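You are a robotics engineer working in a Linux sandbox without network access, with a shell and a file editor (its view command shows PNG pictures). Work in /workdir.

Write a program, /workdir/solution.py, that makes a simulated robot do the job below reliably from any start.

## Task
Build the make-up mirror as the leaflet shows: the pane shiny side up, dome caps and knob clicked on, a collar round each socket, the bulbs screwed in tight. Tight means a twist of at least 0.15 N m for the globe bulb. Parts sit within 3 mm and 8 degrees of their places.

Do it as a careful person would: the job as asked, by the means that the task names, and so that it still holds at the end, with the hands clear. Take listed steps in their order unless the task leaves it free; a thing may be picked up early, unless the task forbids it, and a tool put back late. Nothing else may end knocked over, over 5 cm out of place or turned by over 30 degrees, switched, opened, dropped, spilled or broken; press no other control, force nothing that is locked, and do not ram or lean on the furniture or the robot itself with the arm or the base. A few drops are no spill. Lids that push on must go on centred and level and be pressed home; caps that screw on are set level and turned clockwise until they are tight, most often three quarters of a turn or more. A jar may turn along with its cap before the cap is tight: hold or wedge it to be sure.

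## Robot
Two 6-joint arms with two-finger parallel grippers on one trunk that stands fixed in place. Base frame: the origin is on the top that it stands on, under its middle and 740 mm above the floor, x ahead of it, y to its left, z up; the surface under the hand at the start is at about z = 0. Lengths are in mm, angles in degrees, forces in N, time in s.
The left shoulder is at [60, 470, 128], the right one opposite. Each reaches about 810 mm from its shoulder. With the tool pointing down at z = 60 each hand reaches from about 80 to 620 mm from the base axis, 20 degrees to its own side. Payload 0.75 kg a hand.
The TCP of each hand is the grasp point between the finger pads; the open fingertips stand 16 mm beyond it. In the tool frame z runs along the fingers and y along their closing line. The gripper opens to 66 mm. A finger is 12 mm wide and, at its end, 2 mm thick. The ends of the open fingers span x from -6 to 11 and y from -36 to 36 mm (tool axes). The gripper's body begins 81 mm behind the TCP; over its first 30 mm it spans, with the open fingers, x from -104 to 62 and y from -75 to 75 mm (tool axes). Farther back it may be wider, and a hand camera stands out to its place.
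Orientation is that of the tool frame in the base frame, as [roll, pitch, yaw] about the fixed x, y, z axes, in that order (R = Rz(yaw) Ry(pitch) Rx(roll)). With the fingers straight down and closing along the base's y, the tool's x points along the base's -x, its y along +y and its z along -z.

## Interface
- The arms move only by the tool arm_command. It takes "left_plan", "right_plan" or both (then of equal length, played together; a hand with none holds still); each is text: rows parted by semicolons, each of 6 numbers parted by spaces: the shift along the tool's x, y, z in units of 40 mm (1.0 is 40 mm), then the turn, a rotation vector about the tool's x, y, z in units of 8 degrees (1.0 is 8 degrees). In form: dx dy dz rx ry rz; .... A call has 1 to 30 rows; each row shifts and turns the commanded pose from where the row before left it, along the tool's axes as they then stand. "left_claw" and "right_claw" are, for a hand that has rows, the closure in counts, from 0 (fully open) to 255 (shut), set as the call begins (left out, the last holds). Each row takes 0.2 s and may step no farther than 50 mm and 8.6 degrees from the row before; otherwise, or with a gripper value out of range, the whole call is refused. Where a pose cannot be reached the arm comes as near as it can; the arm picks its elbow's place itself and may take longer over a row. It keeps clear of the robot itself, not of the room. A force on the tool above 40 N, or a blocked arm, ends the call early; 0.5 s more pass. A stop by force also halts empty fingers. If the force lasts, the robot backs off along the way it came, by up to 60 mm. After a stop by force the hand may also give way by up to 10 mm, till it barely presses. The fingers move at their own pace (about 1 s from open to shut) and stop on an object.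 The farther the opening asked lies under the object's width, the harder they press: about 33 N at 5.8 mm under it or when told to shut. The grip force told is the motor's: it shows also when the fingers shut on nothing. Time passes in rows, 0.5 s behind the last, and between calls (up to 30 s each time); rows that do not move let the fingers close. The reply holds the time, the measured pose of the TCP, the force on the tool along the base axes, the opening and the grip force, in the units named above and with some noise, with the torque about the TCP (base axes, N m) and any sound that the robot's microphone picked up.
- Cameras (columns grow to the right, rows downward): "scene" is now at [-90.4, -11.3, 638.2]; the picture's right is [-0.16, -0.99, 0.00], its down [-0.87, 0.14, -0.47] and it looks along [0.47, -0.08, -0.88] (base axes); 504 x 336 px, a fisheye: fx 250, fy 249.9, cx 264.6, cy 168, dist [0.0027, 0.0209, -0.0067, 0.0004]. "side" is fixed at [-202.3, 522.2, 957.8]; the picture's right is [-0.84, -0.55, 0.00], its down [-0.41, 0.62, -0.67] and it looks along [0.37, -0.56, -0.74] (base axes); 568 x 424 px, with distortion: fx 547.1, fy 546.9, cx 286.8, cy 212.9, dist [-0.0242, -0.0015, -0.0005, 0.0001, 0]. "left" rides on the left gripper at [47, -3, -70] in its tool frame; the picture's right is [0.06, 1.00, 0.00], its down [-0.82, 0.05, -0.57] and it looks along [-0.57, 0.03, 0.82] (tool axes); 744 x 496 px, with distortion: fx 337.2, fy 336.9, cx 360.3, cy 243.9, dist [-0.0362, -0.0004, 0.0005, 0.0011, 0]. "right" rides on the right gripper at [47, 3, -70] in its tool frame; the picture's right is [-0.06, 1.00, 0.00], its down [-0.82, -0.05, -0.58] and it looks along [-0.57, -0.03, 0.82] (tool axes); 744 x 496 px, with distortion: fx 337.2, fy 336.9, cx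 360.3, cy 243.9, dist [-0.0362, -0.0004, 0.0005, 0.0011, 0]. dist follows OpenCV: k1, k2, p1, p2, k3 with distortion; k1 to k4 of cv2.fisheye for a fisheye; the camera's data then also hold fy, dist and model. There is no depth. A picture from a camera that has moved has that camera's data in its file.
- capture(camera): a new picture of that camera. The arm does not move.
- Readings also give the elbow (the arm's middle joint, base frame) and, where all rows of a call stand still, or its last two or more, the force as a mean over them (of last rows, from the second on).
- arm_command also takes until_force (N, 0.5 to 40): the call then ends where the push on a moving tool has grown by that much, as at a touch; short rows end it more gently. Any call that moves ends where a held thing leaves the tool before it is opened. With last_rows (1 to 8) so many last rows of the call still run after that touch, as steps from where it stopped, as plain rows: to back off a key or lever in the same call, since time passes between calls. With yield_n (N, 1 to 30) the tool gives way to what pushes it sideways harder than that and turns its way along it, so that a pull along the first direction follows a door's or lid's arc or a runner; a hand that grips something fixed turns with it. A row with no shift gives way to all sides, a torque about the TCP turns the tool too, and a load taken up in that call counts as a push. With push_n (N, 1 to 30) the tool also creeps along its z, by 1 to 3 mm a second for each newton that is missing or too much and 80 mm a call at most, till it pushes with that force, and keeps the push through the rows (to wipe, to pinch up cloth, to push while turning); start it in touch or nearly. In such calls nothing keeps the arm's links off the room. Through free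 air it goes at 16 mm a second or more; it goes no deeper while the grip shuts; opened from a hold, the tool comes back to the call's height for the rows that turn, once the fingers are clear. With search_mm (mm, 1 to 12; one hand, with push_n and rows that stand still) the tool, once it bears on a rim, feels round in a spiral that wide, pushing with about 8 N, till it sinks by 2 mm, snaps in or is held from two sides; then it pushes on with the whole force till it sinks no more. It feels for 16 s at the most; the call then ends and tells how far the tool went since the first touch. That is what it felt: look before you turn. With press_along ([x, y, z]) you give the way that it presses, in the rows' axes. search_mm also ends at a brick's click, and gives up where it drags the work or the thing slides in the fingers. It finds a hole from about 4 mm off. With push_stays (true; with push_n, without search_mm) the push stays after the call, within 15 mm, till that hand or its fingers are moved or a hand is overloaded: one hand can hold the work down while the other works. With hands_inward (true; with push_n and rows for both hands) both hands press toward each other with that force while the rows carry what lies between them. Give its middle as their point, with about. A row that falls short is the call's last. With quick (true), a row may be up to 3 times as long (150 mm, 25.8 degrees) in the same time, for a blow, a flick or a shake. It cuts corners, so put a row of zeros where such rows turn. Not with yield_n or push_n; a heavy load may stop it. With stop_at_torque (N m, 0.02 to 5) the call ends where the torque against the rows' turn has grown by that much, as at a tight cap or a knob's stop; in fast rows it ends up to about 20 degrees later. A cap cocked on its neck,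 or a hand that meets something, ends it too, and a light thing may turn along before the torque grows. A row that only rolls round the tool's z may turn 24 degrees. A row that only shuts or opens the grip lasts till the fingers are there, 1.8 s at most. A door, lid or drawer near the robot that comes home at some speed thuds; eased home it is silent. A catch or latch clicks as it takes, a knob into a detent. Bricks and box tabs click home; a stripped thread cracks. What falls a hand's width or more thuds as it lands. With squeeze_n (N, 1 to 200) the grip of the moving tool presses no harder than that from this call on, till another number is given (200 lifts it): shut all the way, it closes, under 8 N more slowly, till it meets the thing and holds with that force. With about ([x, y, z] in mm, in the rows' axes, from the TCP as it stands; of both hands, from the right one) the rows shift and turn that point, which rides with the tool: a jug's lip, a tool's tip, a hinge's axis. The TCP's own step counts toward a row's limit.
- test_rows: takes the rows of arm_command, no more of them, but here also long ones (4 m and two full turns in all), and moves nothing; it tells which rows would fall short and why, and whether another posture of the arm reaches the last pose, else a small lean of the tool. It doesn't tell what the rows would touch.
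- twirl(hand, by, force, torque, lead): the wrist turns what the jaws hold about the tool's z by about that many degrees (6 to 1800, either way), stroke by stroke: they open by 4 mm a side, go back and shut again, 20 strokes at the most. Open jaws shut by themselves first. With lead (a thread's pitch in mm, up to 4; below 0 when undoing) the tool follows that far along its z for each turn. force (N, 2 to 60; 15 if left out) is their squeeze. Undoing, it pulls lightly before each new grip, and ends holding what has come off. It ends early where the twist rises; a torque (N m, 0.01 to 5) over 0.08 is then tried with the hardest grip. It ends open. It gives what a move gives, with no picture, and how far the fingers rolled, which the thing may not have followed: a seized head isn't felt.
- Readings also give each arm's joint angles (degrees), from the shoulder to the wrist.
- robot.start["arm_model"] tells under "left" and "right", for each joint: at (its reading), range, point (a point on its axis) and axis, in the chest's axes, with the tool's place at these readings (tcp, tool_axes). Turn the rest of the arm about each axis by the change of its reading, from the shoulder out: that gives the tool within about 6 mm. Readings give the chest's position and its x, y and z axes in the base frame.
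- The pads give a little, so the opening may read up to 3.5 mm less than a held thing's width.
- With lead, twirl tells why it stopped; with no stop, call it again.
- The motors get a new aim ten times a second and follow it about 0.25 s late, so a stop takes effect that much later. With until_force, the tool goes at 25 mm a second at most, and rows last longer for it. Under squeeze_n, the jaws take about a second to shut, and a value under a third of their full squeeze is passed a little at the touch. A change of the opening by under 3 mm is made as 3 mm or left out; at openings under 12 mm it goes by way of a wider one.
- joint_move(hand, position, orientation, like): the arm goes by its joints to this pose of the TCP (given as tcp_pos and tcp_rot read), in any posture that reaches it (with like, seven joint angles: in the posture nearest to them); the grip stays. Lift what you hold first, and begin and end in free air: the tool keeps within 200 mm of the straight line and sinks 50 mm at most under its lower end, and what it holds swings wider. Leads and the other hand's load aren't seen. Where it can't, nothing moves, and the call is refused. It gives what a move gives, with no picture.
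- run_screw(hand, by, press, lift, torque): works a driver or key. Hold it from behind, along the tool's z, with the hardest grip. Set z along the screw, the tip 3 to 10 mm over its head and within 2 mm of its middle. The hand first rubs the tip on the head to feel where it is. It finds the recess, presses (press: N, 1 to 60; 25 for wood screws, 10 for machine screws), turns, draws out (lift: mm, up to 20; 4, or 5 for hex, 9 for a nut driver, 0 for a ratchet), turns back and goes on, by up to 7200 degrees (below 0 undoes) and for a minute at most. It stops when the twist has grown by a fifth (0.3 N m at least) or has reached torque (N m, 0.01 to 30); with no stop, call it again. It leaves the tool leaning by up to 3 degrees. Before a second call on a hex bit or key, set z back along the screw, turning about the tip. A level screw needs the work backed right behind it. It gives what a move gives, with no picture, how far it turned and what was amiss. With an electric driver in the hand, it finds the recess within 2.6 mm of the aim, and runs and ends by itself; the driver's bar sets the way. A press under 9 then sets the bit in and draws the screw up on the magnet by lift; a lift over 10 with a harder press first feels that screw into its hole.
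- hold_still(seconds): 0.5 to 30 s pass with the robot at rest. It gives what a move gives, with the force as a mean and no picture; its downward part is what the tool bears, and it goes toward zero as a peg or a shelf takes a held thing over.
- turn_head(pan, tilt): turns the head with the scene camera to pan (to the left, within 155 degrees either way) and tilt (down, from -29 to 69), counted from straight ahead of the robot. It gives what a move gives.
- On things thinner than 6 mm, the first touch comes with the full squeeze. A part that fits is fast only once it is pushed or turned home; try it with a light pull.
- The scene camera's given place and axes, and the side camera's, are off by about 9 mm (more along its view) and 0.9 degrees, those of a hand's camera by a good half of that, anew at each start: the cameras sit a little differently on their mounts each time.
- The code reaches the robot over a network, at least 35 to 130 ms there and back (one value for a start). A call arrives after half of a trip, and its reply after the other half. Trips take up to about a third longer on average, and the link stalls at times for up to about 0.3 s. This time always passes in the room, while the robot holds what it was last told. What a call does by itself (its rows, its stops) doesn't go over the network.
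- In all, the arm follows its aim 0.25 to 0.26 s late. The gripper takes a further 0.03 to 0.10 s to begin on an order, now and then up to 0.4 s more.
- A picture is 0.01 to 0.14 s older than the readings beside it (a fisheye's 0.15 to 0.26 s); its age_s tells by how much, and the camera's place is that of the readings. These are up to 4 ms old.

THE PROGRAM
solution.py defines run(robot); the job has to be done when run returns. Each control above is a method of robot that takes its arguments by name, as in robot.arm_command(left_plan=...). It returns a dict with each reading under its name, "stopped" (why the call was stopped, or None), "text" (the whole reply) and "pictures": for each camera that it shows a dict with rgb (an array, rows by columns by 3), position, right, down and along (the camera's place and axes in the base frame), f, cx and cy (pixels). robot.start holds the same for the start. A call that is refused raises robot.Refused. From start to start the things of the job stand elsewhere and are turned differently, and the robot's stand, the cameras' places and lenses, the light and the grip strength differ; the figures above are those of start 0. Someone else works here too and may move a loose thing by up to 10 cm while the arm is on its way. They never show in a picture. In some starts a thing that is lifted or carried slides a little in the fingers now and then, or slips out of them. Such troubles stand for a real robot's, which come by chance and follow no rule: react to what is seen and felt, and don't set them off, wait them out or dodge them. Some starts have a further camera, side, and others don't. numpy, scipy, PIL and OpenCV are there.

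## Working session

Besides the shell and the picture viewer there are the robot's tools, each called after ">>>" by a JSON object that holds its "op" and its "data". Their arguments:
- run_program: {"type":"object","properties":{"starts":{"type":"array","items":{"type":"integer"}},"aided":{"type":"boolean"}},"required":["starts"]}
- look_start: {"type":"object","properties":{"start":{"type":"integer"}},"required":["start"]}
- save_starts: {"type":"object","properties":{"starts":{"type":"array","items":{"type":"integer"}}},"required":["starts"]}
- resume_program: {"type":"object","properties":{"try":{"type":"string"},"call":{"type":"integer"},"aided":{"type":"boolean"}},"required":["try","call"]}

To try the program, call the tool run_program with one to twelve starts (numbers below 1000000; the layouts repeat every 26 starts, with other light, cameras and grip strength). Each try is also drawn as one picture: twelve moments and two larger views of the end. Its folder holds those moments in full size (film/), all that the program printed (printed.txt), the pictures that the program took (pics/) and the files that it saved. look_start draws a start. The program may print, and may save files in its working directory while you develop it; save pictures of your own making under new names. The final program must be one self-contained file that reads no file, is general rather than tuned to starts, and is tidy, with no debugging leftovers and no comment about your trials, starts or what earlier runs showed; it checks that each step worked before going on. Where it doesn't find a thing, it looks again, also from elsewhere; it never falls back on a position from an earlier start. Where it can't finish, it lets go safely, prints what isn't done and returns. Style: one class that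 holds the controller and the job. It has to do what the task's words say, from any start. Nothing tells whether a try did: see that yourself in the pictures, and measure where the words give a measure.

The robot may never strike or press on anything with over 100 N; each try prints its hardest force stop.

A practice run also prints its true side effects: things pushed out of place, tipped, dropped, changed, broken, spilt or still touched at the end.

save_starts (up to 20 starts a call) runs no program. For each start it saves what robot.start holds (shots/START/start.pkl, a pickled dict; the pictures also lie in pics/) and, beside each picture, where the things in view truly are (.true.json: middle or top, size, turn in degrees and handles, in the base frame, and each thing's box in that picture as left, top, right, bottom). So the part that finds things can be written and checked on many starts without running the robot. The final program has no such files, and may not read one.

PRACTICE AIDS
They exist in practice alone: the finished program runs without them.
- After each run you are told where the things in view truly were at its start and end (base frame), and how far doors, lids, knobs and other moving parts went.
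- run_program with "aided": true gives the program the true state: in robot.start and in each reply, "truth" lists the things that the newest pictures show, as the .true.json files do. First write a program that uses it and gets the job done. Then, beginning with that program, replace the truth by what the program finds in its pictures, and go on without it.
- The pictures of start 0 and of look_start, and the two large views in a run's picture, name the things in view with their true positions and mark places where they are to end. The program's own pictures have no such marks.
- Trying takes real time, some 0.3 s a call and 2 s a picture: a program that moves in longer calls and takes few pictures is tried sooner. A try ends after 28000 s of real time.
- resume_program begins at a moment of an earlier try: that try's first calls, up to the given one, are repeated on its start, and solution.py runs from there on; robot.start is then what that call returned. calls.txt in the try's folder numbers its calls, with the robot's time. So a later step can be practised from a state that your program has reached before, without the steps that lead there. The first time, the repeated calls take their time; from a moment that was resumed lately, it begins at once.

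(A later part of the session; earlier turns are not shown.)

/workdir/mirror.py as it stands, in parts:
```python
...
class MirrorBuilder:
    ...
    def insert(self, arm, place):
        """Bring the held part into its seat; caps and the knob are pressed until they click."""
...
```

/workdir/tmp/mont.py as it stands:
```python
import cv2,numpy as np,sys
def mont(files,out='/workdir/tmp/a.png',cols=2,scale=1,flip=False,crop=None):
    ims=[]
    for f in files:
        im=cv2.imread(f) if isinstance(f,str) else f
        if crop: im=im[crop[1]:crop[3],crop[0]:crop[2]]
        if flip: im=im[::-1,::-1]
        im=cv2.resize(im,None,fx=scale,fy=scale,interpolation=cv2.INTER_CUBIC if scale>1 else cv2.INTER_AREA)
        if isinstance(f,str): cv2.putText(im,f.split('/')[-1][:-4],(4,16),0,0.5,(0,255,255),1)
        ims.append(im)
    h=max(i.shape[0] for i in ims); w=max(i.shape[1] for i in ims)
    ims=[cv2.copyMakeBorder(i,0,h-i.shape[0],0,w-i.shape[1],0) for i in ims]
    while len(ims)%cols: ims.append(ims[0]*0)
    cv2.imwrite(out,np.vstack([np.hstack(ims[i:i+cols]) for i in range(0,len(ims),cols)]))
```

```bash
cd /workdir && cut -c1-260 runs/015_start6/trace.txt runs/015_start24/trace.txt; cat tmp/p1.txt; python -c "
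import sys,glob; sys.path.insert(0,'tmp')
from mont import mont
f=sorted(glob.glob('runs/015_start24/pics/*.png'))
g=sorted(glob.glob('runs/015_start6/pics/*.png'))
mont([x for x in f if 'left' in x][-1:]+f[-2:]+g[-3:],cols=3,scale=0.7)"
```

```text
[117 c66] prepare bulb(640,-320,22|71) bulb(530,-481,20|70) bulb(473,-398,21|69) bulb(321,-313,22|70) bulb(339,-201,21|72) bulb(102,-226,21|70) coll(89,-108,-0) coll(279,-445,-1) coll(96,-338,-1) coll(230,-273,-0) coll(267,-175,-0) coll(170,-317,-0) dome(333,4
[117 c66] checkpoint step0
[119 c68] find_pane [420.68 347.46  30.81] -74.0
[119 c68] pane_plan side 0 t -20 slew -15 flip 1 turn 0 tilt 16 c 14.1
[126 c71] settle [ 0.56  0.21 -0.5 ]
[130 c73] settle [ 1.1  -0.03 -0.01]
[131 c74] take_pane w 4.8
[141 c77] measure_frame [351.83  48.28  -0.22] -89.48
[141 c77] measure_pane grip change [-2.88 -3.32 -1.56 -0.23  0.69 -0.13] far holes [-5.47  5.36 70.32 -5.48  4.87 69.02] F None
[146 c81] settle [-0.17 -0.1  -0.75]
[146 c82] measure_frame [351.85  48.1   -0.18] -89.45
[146 c82] measure_pane grip change [-2.95 -3.49 -1.36 -0.22  0.66 -0.21] far holes [-0.5   0.27 71.53 -0.49 -0.13 71.43] F None
[154 c88] settle [-0.01 -0.55  1.61]
[154 c89] measure_frame [352.03  48.44   0.02] -89.52
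[154 c89] measure_pane grip change [-3.01 -2.77 -0.87 -1.92  1.83  0.02] far holes [ 0.88 -1.42 67.48  0.82  0.35 64.14] F None
[157 c91] settle [-0.12  0.25 -0.11]
[157 c92] measure_frame [351.98  48.22  -0.11] -89.49
[157 c92] measure_pane grip change [-2.98 -3.01 -2.09 -0.14  1.1  -0.18] far holes [-0.5   1.39 62.47 -0.56 -0.4  66.53] F None
[160 c94] settle [ 0.31  0.18 -0.38]
[160 c95] measure_frame [352.1   48.37  -0.11] -89.54
[160 c95] measure_pane grip change [-3.36 -2.58 -1.08 -2.14  1.56 -0.12] far holes [ 0.77 -0.74 67.7   0.65  1.36 62.68] F None
[168 c101] settle [-0.11 -0.49  0.71]
[170 c104] measure_frame [351.97  48.3   -0.24] -89.49
[170 c104] measure_pane grip change [-3.87 -1.78 -1.36 -3.52  2.28 -0.04] far holes [ 1.06  0.66 57.02  1.02  1.79 54.51] F None
[192 c114] measure_frame [351.1   47.57  -0.1 ] -89.47
[192 c114] inspect_pane [-0.86  1.31 -0.37 -0.92 -0.06  0.12]
[93 c56] prepare bulb(330,-222,22|95) bulb(577,-319,22|70) bulb(166,-299,22|67) bulb(368,-342,23|71) bulb(257,-389,21|69) bulb(285,-122,22|71) coll(104,-3,-0) coll(584,-168,-1) coll(252,-226,-0) coll(93,-121,-0) coll(77,-197,-0) coll(210,-138,-1) dome(324,467,
[93 c56] checkpoint step0
[95 c58] find_pane [475.57 479.56  30.33] 97.2
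[95 c58] pane_plan side 180 t -0 slew 0 flip -1 turn 180 tilt 16 c 13.7
[103 c61] settle [0.9  1.29 1.39]
[107 c63] settle [ 0.24 -0.73 -0.08]
[108 c64] take_pane w 4.8
[119 c67] measure_frame [330.54 154.1    0.18] -97.14
[119 c67] measure_pane grip change [ 4.33  4.05 -1.98  0.55 -0.6  -0.14] far holes [-5.55  4.7  74.1  -5.48  5.25 75.61] F None
[120 c68] settle [-0.1   0.27 -0.28]
[120 c69] measure_frame [330.42 154.08   0.11] -97.07
[120 c69] measure_pane grip change [ 4.65  3.92 -1.8   0.86 -0.89 -0.04] far holes [ 0.24  0.81 71.2   0.2   0.4  72.13] F None
[122 c70] settle [ 0.13 -0.3  -0.13]
[122 c71] measure_frame [330.48 153.97   0.21] -97.07
[122 c71] measure_pane grip change [ 4.58  4.01 -1.87  0.45 -0.59 -0.27] far holes [-0.34 -0.65 65.55 -0.24  0.07 64.67] F None
[124 c73] measure_frame [330.54 153.78   0.31] -97.17
[124 c73] measure_pane grip change [ 4.24  4.22 -0.74  0.22  0.29 -0.42] far holes [-0.1  -0.84 60.16  0.05  0.19 58.08] F None
[124 c73] !! the pane's holes have missed the pins
0 n14 fr(326,-133|-89) | l8:2 r24:3 l24:3 r48:7 | l24:5 | r0:1 r0:1 r0:2 r8:3 r24:5 r32:5 | r39:4/l0 r56:6/r0 r>(230,120) l38:3/l0 2s
1 n14 fr(345,100|-90) | l0:1 l0:1 l0:2 l32:4 | l0:1 | r0:2 r0:2 r0:2 l8:5 l24:8 l40:9 | r38:3/r0 r>(150,-120) r49:8/r0 FAIL[(333, -247)] seats[0, 1, 2, 5] 2s
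2 n14 fr(281,34|-174) | l0:1 l8:2 l16:3 l24:3 | l0:1 | r0:2 r16:3 r16:4 r16:4 r24:6 r32:7 | r36:2/NOSCREW r38:2/r0 r38:3/l0 2s
3 n14 fr(317,82|-91) | l0:1 l8:2 l8:2 l24:4 | l0:1 | r0:1 r0:1 r0:2 l40:8 r40:10 r>(190,-160) l24:6 | r38:2/r0 l38:5/r0 r>(190,-160) r38:3/r0 3s
4 n14 fr(345,150|-90) | l16:2 l16:2 l16:2 l16:3 | l0:1 | r0:1 r0:2 r16:3 l16:4 l16:4 r>(250,-100) l16:4 | r38:2/l0 r56:6/l2 r>(170,-100) l41:7/l0 3s
5 n14 fr(347,41|-88) | l0:1 l0:1 l16:3 l24:3 | l0:2 | r0:1 r8:3 r16:4 r32:5 r40:8 l40:8 | r38:1/r0 r47:3/l0 r47:6/r0 1s
6 n14 fr(345,50|-90) | l0:1 l0:2 l16:2 l16:3 | l0:1 | r0:1 r0:2 r0:2 r32:6 r40:8 r>(150,120) l8:3 | r47:4/l0 r39:5/r0 r>(130,0) l41:9/l0 2s
7 n14 fr(345,50|-90) | l0:2 l8:2 l8:3 l40:5 | l0:1 | r0:1 r0:1 r0:2 l16:5 r40:8 r>(150,120) l8:3 | r36:2/r0 r38:3/r0 r>(130,0) l41:9/l0 2s
8 n14 fr(345,150|-90) | l0:1 l0:2 l8:2 l32:3 | l0:2 | r0:1 r0:2 r16:3 l32:8 r>(250,-100) l16:4 r>(250,-100) l16:4 | r38:4/l0 r>(170,-100) r38:2/r0 r>(170,-100) r38:3/l2 5s
9 n14 fr(346,-27|-88) | l0:2 l16:3 l16:4 l40:5 | l8:3 | r0:1 r0:1 r8:3 r16:4 r24:5 r32:6 | r38:2/l0 r36:2/r0 FAIL[(606, -399)] seats[1, 2, 3, 4] 1s
10 n14 fr(317,181|-90) | l0:1 l0:1 l0:1 l24:3 | l0:1 | r8:2 r0:3 r16:4 l24:5 l16:6 FAIL[(500, -15)] seats[1] | r38:1/l0 l36:2/l0 r38:3/r0 2s
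11 n14 fr(298,9|-8) | l0:1 l0:1 l8:2 l16:3 | l16:3 | r0:1 r8:3 r16:3 r24:4 r24:5 r16:5 | r36:2/NOSCREW r38:2/r0 r38:3/l0 2s
12 n14 fr(337,148|-91) | l0:1 l0:1 l0:2 l8:2 | l0:1 | r0:2 r0:2 r8:3 l16:5 l32:7 r>(230,-100) l8:4 | l36:2/l1 r38:2/l0 r>(170,-100) r38:2/r0 3s
13 n14 fr(302,98|83) | l8:2 l8:2 l24:3 l32:5 | FAIL[(22, 340)] seats[0] | r0:1 r0:2 r16:3 l32:8 r>(250,-120) l16:4 r>(250,-120) l16:4 | r38:2/r0 r38:3/r0 r39:5/r0 2s
14 n14 fr(375,165|99) | l0:1 l0:1 l8:2 l24:4 | l0:1 | r0:2 r16:3 l16:4 l24:6 l32:8 r>(210,0) l8:3 | r38:3/l5 r41:6/l0 r>(190,-40) r38:3/l0 3s
15 n14 fr(292,30|178) | l0:1 l0:1 l16:3 l32:4 | l24:5 | r0:1 r16:3 r8:3 r8:4 r32:5 r24:5 | r36:2/NOSCREW r41:5/l0 r>(250,-220) r38:2/r0 3s
16 n14 fr(380,166|-93) | l0:1 l24:3 l32:4 | l8:2 | r0:2 l8:2 r8:3 l8:5 r>(210,-60) l0:4 r>(210,-60) l0:4 | r38:2/l5 r38:3/l0 r38:3/l0 FAIL[(323, -193)] seats[0, 1, 2] 3s
17 n14 fr(338,16|-90) | l0:1 l8:2 l8:3 l24:4 | l32:5 | r0:1 r0:1 r0:2 r24:5 r32:5 l48:10 | r36:2/r0 r56:6/l0 r57:7/r0 2s
18 n14 fr(320,17|-86) | l0:1 l0:2 l0:2 l16:3 | l24:5 | r0:1 r0:1 r0:2 r32:5 r24:6 FAIL[(-26, -342)] seats[0] | r38:1/r0 r38:3/l0 FAIL[(9, -117)] seats[0, 2, 4, 5] 1s
19 n14 fr(334,31|-90) | l0:2 l8:2 l16:3 l24:3 | l8:2 | r0:1 r0:1 r0:2 l16:4 r32:7 r32:8 | r>(130,0) l41:9/l0 r>(130,0) l41:9/r0 FAIL[(324, -331)] seats[0, 1, 3, 5] 3s
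20 n14 fr(345,150|-90) | l0:1 l16:2 l16:2 | l32:4 | r0:1 r0:2 r16:2 l8:4 l16:5 r>(150,120) l8:3 | r38:2/l0 r38:2/l0 r48:7/l2 r>(170,-100) l48:6/l0 2s
21 n14 fr(348,102|-89) | l0:1 l16:2 l16:3 l32:4 | l0:1 | r0:1 r0:2 r16:4 l16:5 l40:9 r>(150,120) l8:3 | r38:2/r2 r38:2/r0 r>(150,120) l49:7/l0 3s
22 n14 fr(345,150|-90) | l0:1 l0:1 l8:2 l8:3 | l0:1 | r0:1 l0:2 r16:4 l16:4 l16:6 r>(170,-100) l16:5 | r38:1/l0 r38:3/r0 FAIL[(326, -84)] seats[0, 1, 2, 3] 2s
23 n14 fr(344,55|-94) | l0:1 l0:1 l0:2 l16:3 | l0:1 | r0:1 r0:1 r0:2 l16:5 r40:8 r>(150,120) l8:3 | r38:3/r0 r38:3/r0 r>(150,120) l49:7/l0 3s
24 n14 fr(320,160|-96) | l0:1 l16:3 l32:3 l24:4 | l0:1 | r0:2 r8:3 r16:4 l24:6 l40:8 r>(190,-80) l8:4 | r38:3/l0 r38:4/r0 r>(190,-80) r38:3/r0 3s
25 n14 fr(376,56|-88) | l0:1 r8:2 l32:4 l40:6 | l24:4 | r0:1 r0:2 r0:2 r32:6 l40:9 r>(170,60) l8:3 | r38:3/r0 r39:4/r0 r49:8/l0 2s
```

View /workdir/tmp/a.png

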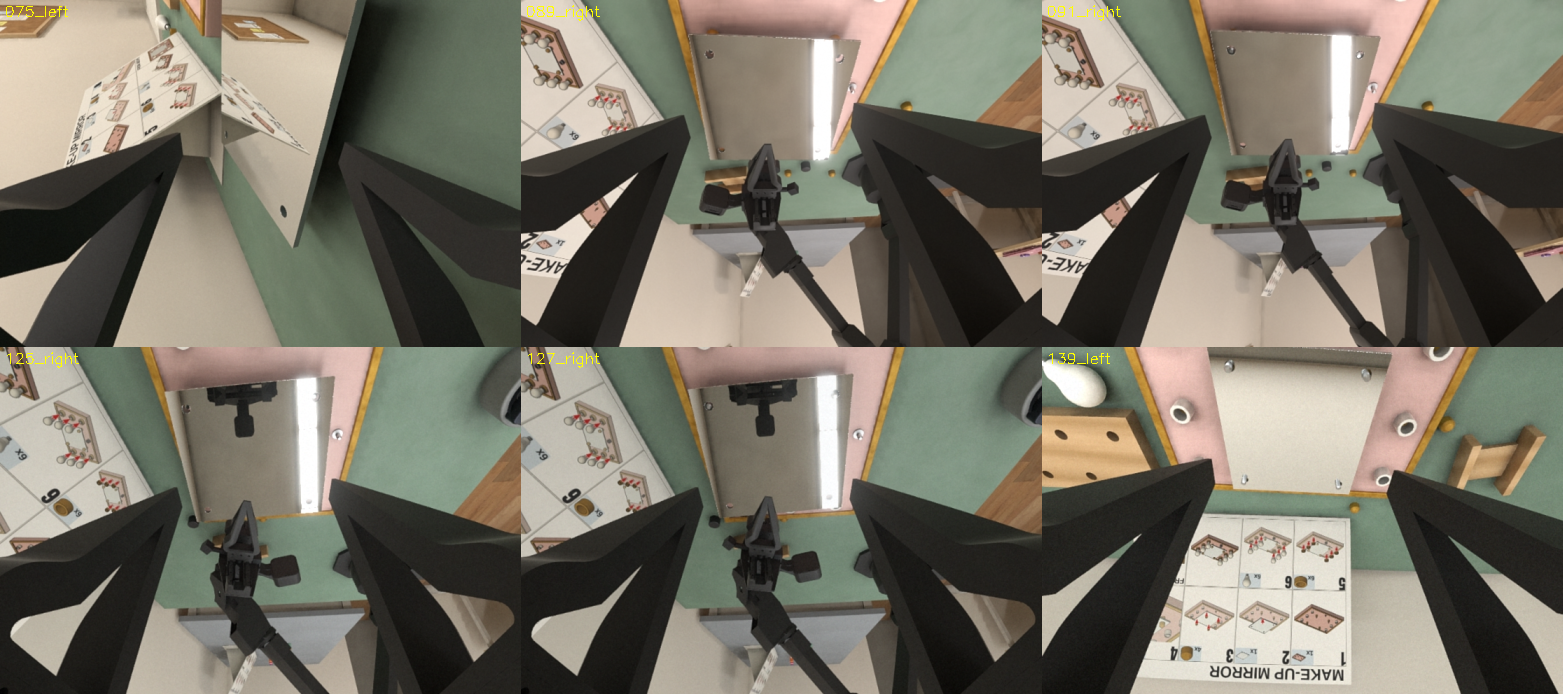

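```bash
cd /workdir; wc -l src/*; cat build.py
```

```text
  294 src/a_geometry.py
  299 src/b_vision.py
  256 src/c_motion.py
  262 src/d_seeing.py
  320 src/e_parts.py
   86 src/f_bulbs.py
  161 src/g_pane.py
   94 src/z_job.py
 1772 total
import sys,glob
s=''.join(open(f).read() for f in sorted(glob.glob('/workdir/src/*.py')))
open('/workdir/mirror.py','w').write(s)
if sys.argv[1]!='final':
    s+='\n\n'+open('/workdir/dev/tail.py').read()+'\n'+open('/workdir/exp/%s.py'%sys.argv[1]).read()
open('/workdir/solution.py','w').write(s)
```

```bash
cd /workdir; cat src/a_geometry.py
```

```text
"""Builds the make-up mirror: pane, dome caps, knob, socket collars and bulbs, in the leaflet's order.

The arms' readings are some degrees off, so each arm first calibrates itself on pictures of the mirror frame.
Things are then located by fitting their outlines to the hand cameras' pictures, before each grasp and again
in the hand. Poses are 4 x 4 matrices in the base frame; lengths are in mm and angles in degrees.
"""
import itertools
from types import SimpleNamespace as Record

import cv2
import numpy as np
from numpy.linalg import inv, norm

# ---- The things of the job. Round parts have their origin on their axis, with z up when they are fitted. ----

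BOARD_TOP, BORDER_TOP, STANDOFF_TOP, SOCKET_TOP, PIN_TOP, SHAFT_TOP, RACK_TOP, REST_TOP = 32, 35, 48, 50, 62, 47, 24, 30
FRAME_HALF, BOARD_HALF, BORDER_WIDTH = np.array([175, 130]), np.array([163, 118]), 10.6
PANE_HALF, PANE_THICKNESS, RACK_HALF = np.array([85, 90]), 5, np.array([64, 103])
LEAFLET_HALF_WIDTH, LEAFLET_LEAN, LEAFLET_TOP = 210, np.tan(np.radians(30)), 290
HOLES = np.array([(x, y) for x in (-66, 66) for y in (-71, 71)])
PANE_SEAT = np.array([0, 18])
STUDS, SHAFT = HOLES + PANE_SEAT, np.array([0, -98])
SOCKETS = np.array([(x, y) for x in (-130, 130) for y in (80, 0, -80)])
COLLAR_BORE = 11.9
LYING_LEAN, THREAD_PITCH, THREAD_LENGTH = 74, 2.8, 8.4
TIGHT = 0.3  # N m as read: the 0.15 that is asked, the wrist's friction and a margin
BULB_LENGTH = 57.5  # from the middle of the globe to the end of the base

# outline: convex pieces as (radius, height) rings; entry: height of the origin where the part meets its seat.
CAP = Record(name="dome cap", colour="gold", radius=9, height=16, seats=STUDS, entry=PIN_TOP, seated=53,
             outline=[[(9, 0), (9, 10.8), (7.4, 13), (4, 16)]])
KNOB = Record(name="knob", colour="dark", radius=12, height=18, seats=[SHAFT], entry=SHAFT_TOP, seated=35,
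              outline=[[(12, 0), (12, 17), (11, 18)]])
COLLAR = Record(name="collar", colour="gold", radius=18, height=16, seats=SOCKETS, entry=SOCKET_TOP,
                seated=BOARD_TOP, outline=[[(18, 0), (18, 16)]])
BULB = Record(name="bulb", colour="white", radius=22.5, height=22.5, seats=SOCKETS, entry=SOCKET_TOP + BULB_LENGTH,
              seated=91, outline=[[(18.1, -13.8), (13.7, -27.9)], [(13.7, -27.9), (12.8, -38.4), (11.1, -42.1)],
                                  [(6.5, -42.1), (6.5, -BULB_LENGTH)]])
KINDS = (CAP, KNOB, COLLAR, BULB)

# ---- The robot. Joints: waist, shoulder, elbow, forearm roll, wrist pitch, wrist roll. ----

UPPER_ARM, FOREARM, HAND = np.array([59.55, 0, 300]), 300, 199.8
STRAIGHTEST_ELBOW = 27
JOINT_RANGE = np.array([(-75.5, -70, STRAIGHTEST_ELBOW - 6, -165, 14, -171), (61, 66, 158, 165, 123, 171)])  # left arm
MIRRORED = np.array([-1, 1, 1, -1, 1, -1])
OPEN_WIDTH = 66
FULL_SQUEEZE = 200
RELAY_COST = 3  # what laying a part down on the way adds to the cost of a plan
HOVER = 45  # how far short of a grasp the last look is taken
FINGER_CORNERS = np.array([(8.8, -33.1, 15.7), (-0.95, -32.7, 14.7), (8.8, 33.1, 15.7), (-0.95, 32.7, 14.7)])
# Cuts through a finger, from its tip: z, least and most x, inner and outer face beyond half the opening.
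FINGER_CUTS = [(15.7, -1, 9, 0, 2), (-22, -12, 15, 2.2, 20), (-50, -20, 20, 3.5, 30), (-61, -24, 30, 3, 31),
               (-72, -24, 30, 3, 31)]
# Balls (x, y, z, radius) that cover a finger, with y beyond half the opening, and the rest of the gripper.
FINGER_BALLS = np.array([(1, 1, 13.5, 2.2), (7, 1, 13.5, 2.2), (0, 2, 6, 4), (7, 2, 6, 4), (3, 4, -4, 7.5),
                         (2, 6, -16, 11), (1, 11, -33, 17), (3, 14, -60, 25)])
BODY_BALLS = np.array([(x, y, -95, 21) for x in (-17, 10) for y in (-60, -30, 0, 30, 60)]
                      + [(52, 0, -79, 17), (35, 0, -92, 14), (-45, 0, -130, 22), (-82, 0, -124, 34),
                         (-5, 0, -135, 38), (0, 0, -200, 40)])


# ---- Geometry ----

def spin(axis, angle):
    """Rotation matrices about a coordinate axis."""
    angle = np.radians(angle)
    i, j = (axis + 1) % 3, (axis + 2) % 3
    R = np.zeros(np.shape(angle) + (3, 3))
    R[..., axis, axis] = 1
    R[..., i, i] = R[..., j, j] = np.cos(angle)
    R[..., j, i], R[..., i, j] = np.sin(angle), -np.sin(angle)
    return R


def pose(R=np.eye(3), at=(0, 0, 0)):
    R, at = np.asarray(R, float), np.asarray(at, float)
    M = np.zeros(np.broadcast_shapes(R.shape[:-2], at.shape[:-1]) + (4, 4))
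    M[..., :3, :3], M[..., :3, 3], M[..., 3, 3] = R, at, 1
    return M


def shift(x, y, z):
    return pose(at=(x, y, z))


def lifted(M, height):
    return shift(0, 0, height) @ M


def carry(M, points):
    """Points (or one point) of a body, given the body's pose or poses."""
    points = np.asarray(points, float)
    if points.ndim == 1:
        return M[..., :3, :3] @ points + M[..., :3, 3]
    return points @ np.swapaxes(M[..., :3, :3], -1, -2) + M[..., None, :3, 3]


def twist(v):
    """The pose of a shift and a rotation vector."""
    return pose(cv2.Rodrigues(np.radians(np.asarray(v[3:], float)))[0], v[:3])


def untwist(M):
    w = np.stack([M[..., 2, 1] - M[..., 1, 2], M[..., 0, 2] - M[..., 2, 0], M[..., 1, 0] - M[..., 0, 1]], -1) / 2
    sine = norm(w, axis=-1) + 1e-12
    angle = np.degrees(np.arctan2(sine, (M[..., 0, 0] + M[..., 1, 1] + M[..., 2, 2] - 1) / 2))
    return np.concatenate([M[..., :3, 3], w * (angle / sine)[..., None]], -1)


def unit(v):
    return v / (norm(v, axis=-1, keepdims=True) + 1e-12)


def bearing(v):
    return np.degrees(np.arctan2(v[..., 1], v[..., 0]))


def lean_of(M):
    """The angle between a pose's z axis and the vertical."""
    return np.degrees(np.arccos(np.clip(M[..., 2, 2], -1, 1)))


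def flat(M, height=0):
    return pose(spin(2, bearing(M[:3, 0])), (M[0, 3], M[1, 3], height))


def tool_turn(heading, tilt):
    """The tool with a level closing line: the camera faces the heading and the fingers lean that way by tilt."""
    return spin(2, heading) @ spin(1, 180 - np.asarray(tilt))


def tool_poses(point, offset, headings, tilts):
    """Tool poses that bring the tool's point `offset` to `point`, and the tilt of each."""
    heading, tilt = (a.ravel() for a in np.meshgrid(headings, tilts))
    R = tool_turn(heading, tilt)
    return pose(R, point - R @ np.asarray(offset, float)), tilt


def turn_onto(a, b):
    """The least rotation that brings the direction a onto b."""
    axis = np.cross(a, b)
    return cv2.Rodrigues(unit(axis) * np.arctan2(norm(axis), a @ b))[0]


def placements(grip, point, lean, headings=range(0, 360, 10)):
    """Tool poses that bring a held part's origin to a point with its axis leaning so, the closing line about level."""
    tilts = np.arange(-85, 86)
    off = abs(lean_of(tool_turn(0, tilts) @ grip[:3, :3]) - lean)
    R = tool_turn(0, tilts[(off + 0.1 * abs(tilts)).argmin()])
    axis = R @ grip[:3, 2]
    R = spin(2, np.array(headings)) @ turn_onto(axis, spin(2, bearing(axis)) @ spin(1, lean)[:, 2]) @ R
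    return pose(R, point - R @ grip[:3, 3])


def pane_hold(edge, slew, flip, tilt=0, width=PANE_THICKNESS, depth=28):
    """The tool pose in which the lower finger, `depth` from its tip, lies at a point of the pane's lower edge.

    edge: a pose at that point with x into the pane; slew: the fingers' angle from x; flip: the camera's side.
    """
    along, up = spin(2, slew)[:, 0], np.array([0, 0, flip])
    R = np.stack([np.cross(up, along), up, along], 1)
    return edge @ pose(spin(1, tilt)) @ pose(R, R @ (-4, 0, depth - 16) + (0, 0, width / 2))


def hinged(edge, distance, tilt):
    """An edge of the pane, raised by tilting the pane about a line that far from it."""
    return edge @ pose(spin(1, tilt), (distance, 0, 0)) @ shift(-distance, 0, 0)


def ring(radius, centre, count=32):
    angle = np.arange(count) * 2 * np.pi / count
    return np.asarray(centre, float) + radius * np.stack([np.cos(angle), np.sin(angle), 0 * angle], 1)


def solve(misfit, x, steps, scale=np.inf):
    """Gauss-Newton with a unit prior on x; misfits well over `scale` count little."""
    for _ in range(steps):
        r = misfit(x)
        J = np.stack([(misfit(x + 1e-3 * e) - r) / 1e-3 for e in np.eye(len(x))], 1)
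        weighted = J.T / (1 + (r / scale) ** 2)
        x = x - np.linalg.solve(weighted @ J + np.eye(len(x)), weighted @ r + x)
    return x


def cheapest(options):
    return min((option for option in options if np.isfinite(option.cost)), key=lambda option: option.cost, default=None)


def block(M, half, top, rounding=0, bottom=-100, lean=0):
    """An obstacle: an upright rounded box about a pose, which may lean along the pose's x."""
    return M[0, 3], M[1, 3], np.radians(bearing(M[:3, 0])), half[0], half[1], rounding, bottom, top, lean


def post(at, radius, top, lean=0):
    return block(shift(at[0], at[1], 0), (0, 0), top, radius, lean=lean)


def distance_to(blocks, points):
    """The signed distance from each point to the nearest obstacle."""
    x, y, yaw, half_x, half_y, rounding, bottom, top, lean = np.array(blocks, np.float32).T
    points = points.astype(np.float32)
    dx, dy, z = points[..., 0, None] - x, points[..., 1, None] - y, points[..., 2, None]
    a = abs(dx * np.cos(yaw) + dy * np.sin(yaw) - lean * z) - half_x
    b = abs(dy * np.cos(yaw) - dx * np.sin(yaw)) - half_y
    side = np.sqrt(np.maximum(a, 0) ** 2 + np.maximum(b, 0) ** 2) + np.minimum(np.maximum(a, b), 0) - rounding
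    side, over = side / np.sqrt(1 + lean ** 2), np.maximum(z - top, bottom - z)
    return (np.sqrt(np.maximum(side, 0) ** 2 + np.maximum(over, 0) ** 2) + np.minimum(np.maximum(side, over), 0)).min(-1)


def block_points(obstacle):
    """Points on an obstacle's surface whose hull is the obstacle."""
    x, y, yaw, half_x, half_y, rounding, bottom, top, lean = obstacle
    edge = ring(1, (0, 0, 0), 12) @ spin(2, 15)
    edge = rounding * edge + np.sign(edge) * (half_x, half_y, 0)
    edge = np.vstack([edge, (edge + np.roll(edge, 1, 0)) / 2])
    points = np.vstack([edge + (lean * z, 0, z) for z in np.linspace(max(bottom, 0), top, 3)])
    return carry(pose(spin(2, np.degrees(yaw)), (x, y, 0)), points)


def part_blocks(kind, M):
    """A loose or fitted part as obstacles."""
    if kind is BULB:
        balls = [(0, 22.5), (-32, 14), (-52, 8)]
    elif M[2, 2] > 0.9:
        return [post(M[:3, 3], kind.radius, M[2, 3] + kind.height)]
    else:
        balls = [(kind.height / 2, kind.radius + 2)]
    return [post(at, radius, at[2] + radius) for z, radius in balls for at in [carry(M, (0, 0, z))]]


# ---- Arm model, in axes at the shoulder ----

def forward(q):
    """The tool's pose, the elbow and the wrist for joint angles."""
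    q = np.moveaxis(np.asarray(q, float), -1, 0)
    upper = spin(2, q[0]) @ spin(1, q[1])
    fore = upper @ spin(1, q[2] - 90)
    hand = fore @ spin(0, q[3]) @ spin(1, q[4]) @ spin(0, q[5])
    elbow = upper @ UPPER_ARM
    wrist = elbow + FOREARM * fore[..., 0]
    return pose(hand @ spin(1, 90), wrist + HAND * hand[..., 0]), elbow, wrist


def backward(M):
    """Joint angles for tool poses, with the elbow up and the wrist bent forward; NaN where out of reach."""
    wrist = M[..., :3, 3] - HAND * M[..., :3, 2]
    upper, span = norm(UPPER_ARM), norm(wrist, axis=-1)
    crook = np.degrees(np.arctan2(UPPER_ARM[0], UPPER_ARM[2]))
    with np.errstate(invalid="ignore"):
        shoulder = np.degrees(np.arccos(wrist[..., 2] / span)
                              - np.arccos((upper ** 2 + span ** 2 - FOREARM ** 2) / (2 * upper * span))) - crook
        elbow = np.degrees(np.arccos((span ** 2 - upper ** 2 - FOREARM ** 2) / (2 * upper * FOREARM))) + crook
    waist = bearing(wrist)
    W = spin(1, 90 - shoulder - elbow) @ spin(2, -waist) @ M[..., :3, :3] @ spin(1, -90)
    return np.stack([waist, shoulder, elbow, np.degrees(np.arctan2(W[..., 1, 0], -W[..., 2, 0])),
                     np.degrees(np.arccos(np.clip(W[..., 0, 0], -1, 1))),
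                     np.degrees(np.arctan2(W[..., 0, 1], W[..., 0, 2]))], -1)


def joint_lag(q, sense):
    """How far the command has to lead the soft joints, by their load and the sense in which each last moved."""
    tool, elbow, wrist = forward(q)
    hand = carry(tool, (-15, 0, -110))
    outward = spin(2, q[0])[:, 0] / 1000
    on_shoulder = (hand / 2 + (wrist + elbow) / 4) @ outward
    on_elbow = (0.7 * hand + 0.15 * wrist - 0.85 * elbow) @ outward
    forearm = unit(wrist - elbow)
    axes = np.array([forearm, unit(np.cross(forearm, tool[:3, 2]))])
    on_wrist = np.cross(hand - wrist, axes)[:, 2] / 1000
    sag = np.r_[0, 2.7 * on_shoulder, 1.85 * on_elbow, 2.3 * on_wrist, 0]
    return sense * (0.08, 0.15 + 1.35 * on_shoulder, 0.35, 0.12, 0.13, 0.15) - sag


def rows_between(poses):
    """The steps from pose to pose in the units of arm_command, each cut up to fit a row."""
    rows = []
    for start, end in zip(poses, poses[1:]):
        step = untwist(inv(start) @ end)
        count = int(max(norm(step[:3]) / 49, norm(step[3:]) / 8.4)) + 1
        stops = np.array([twist(step * i / count) for i in range(count + 1)])
        rows += list(untwist(inv(stops[:-1]) @ stops[1:]) / (40, 40, 40, 8, 8, 8))
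    return rows


# What the robot's own controller keeps the grippers out of, by its readings.
KEEP_OUT = [post((60, 470), 113, 165), post((60, -470), 113, 165), post((0, 0), 55, 700, lean=-0.03)]


def gripper_balls(width):
    finger = FINGER_BALLS + (0, width / 2, 0, 0)
    return np.vstack([finger, finger * (1, -1, 1, 1), BODY_BALLS])
```

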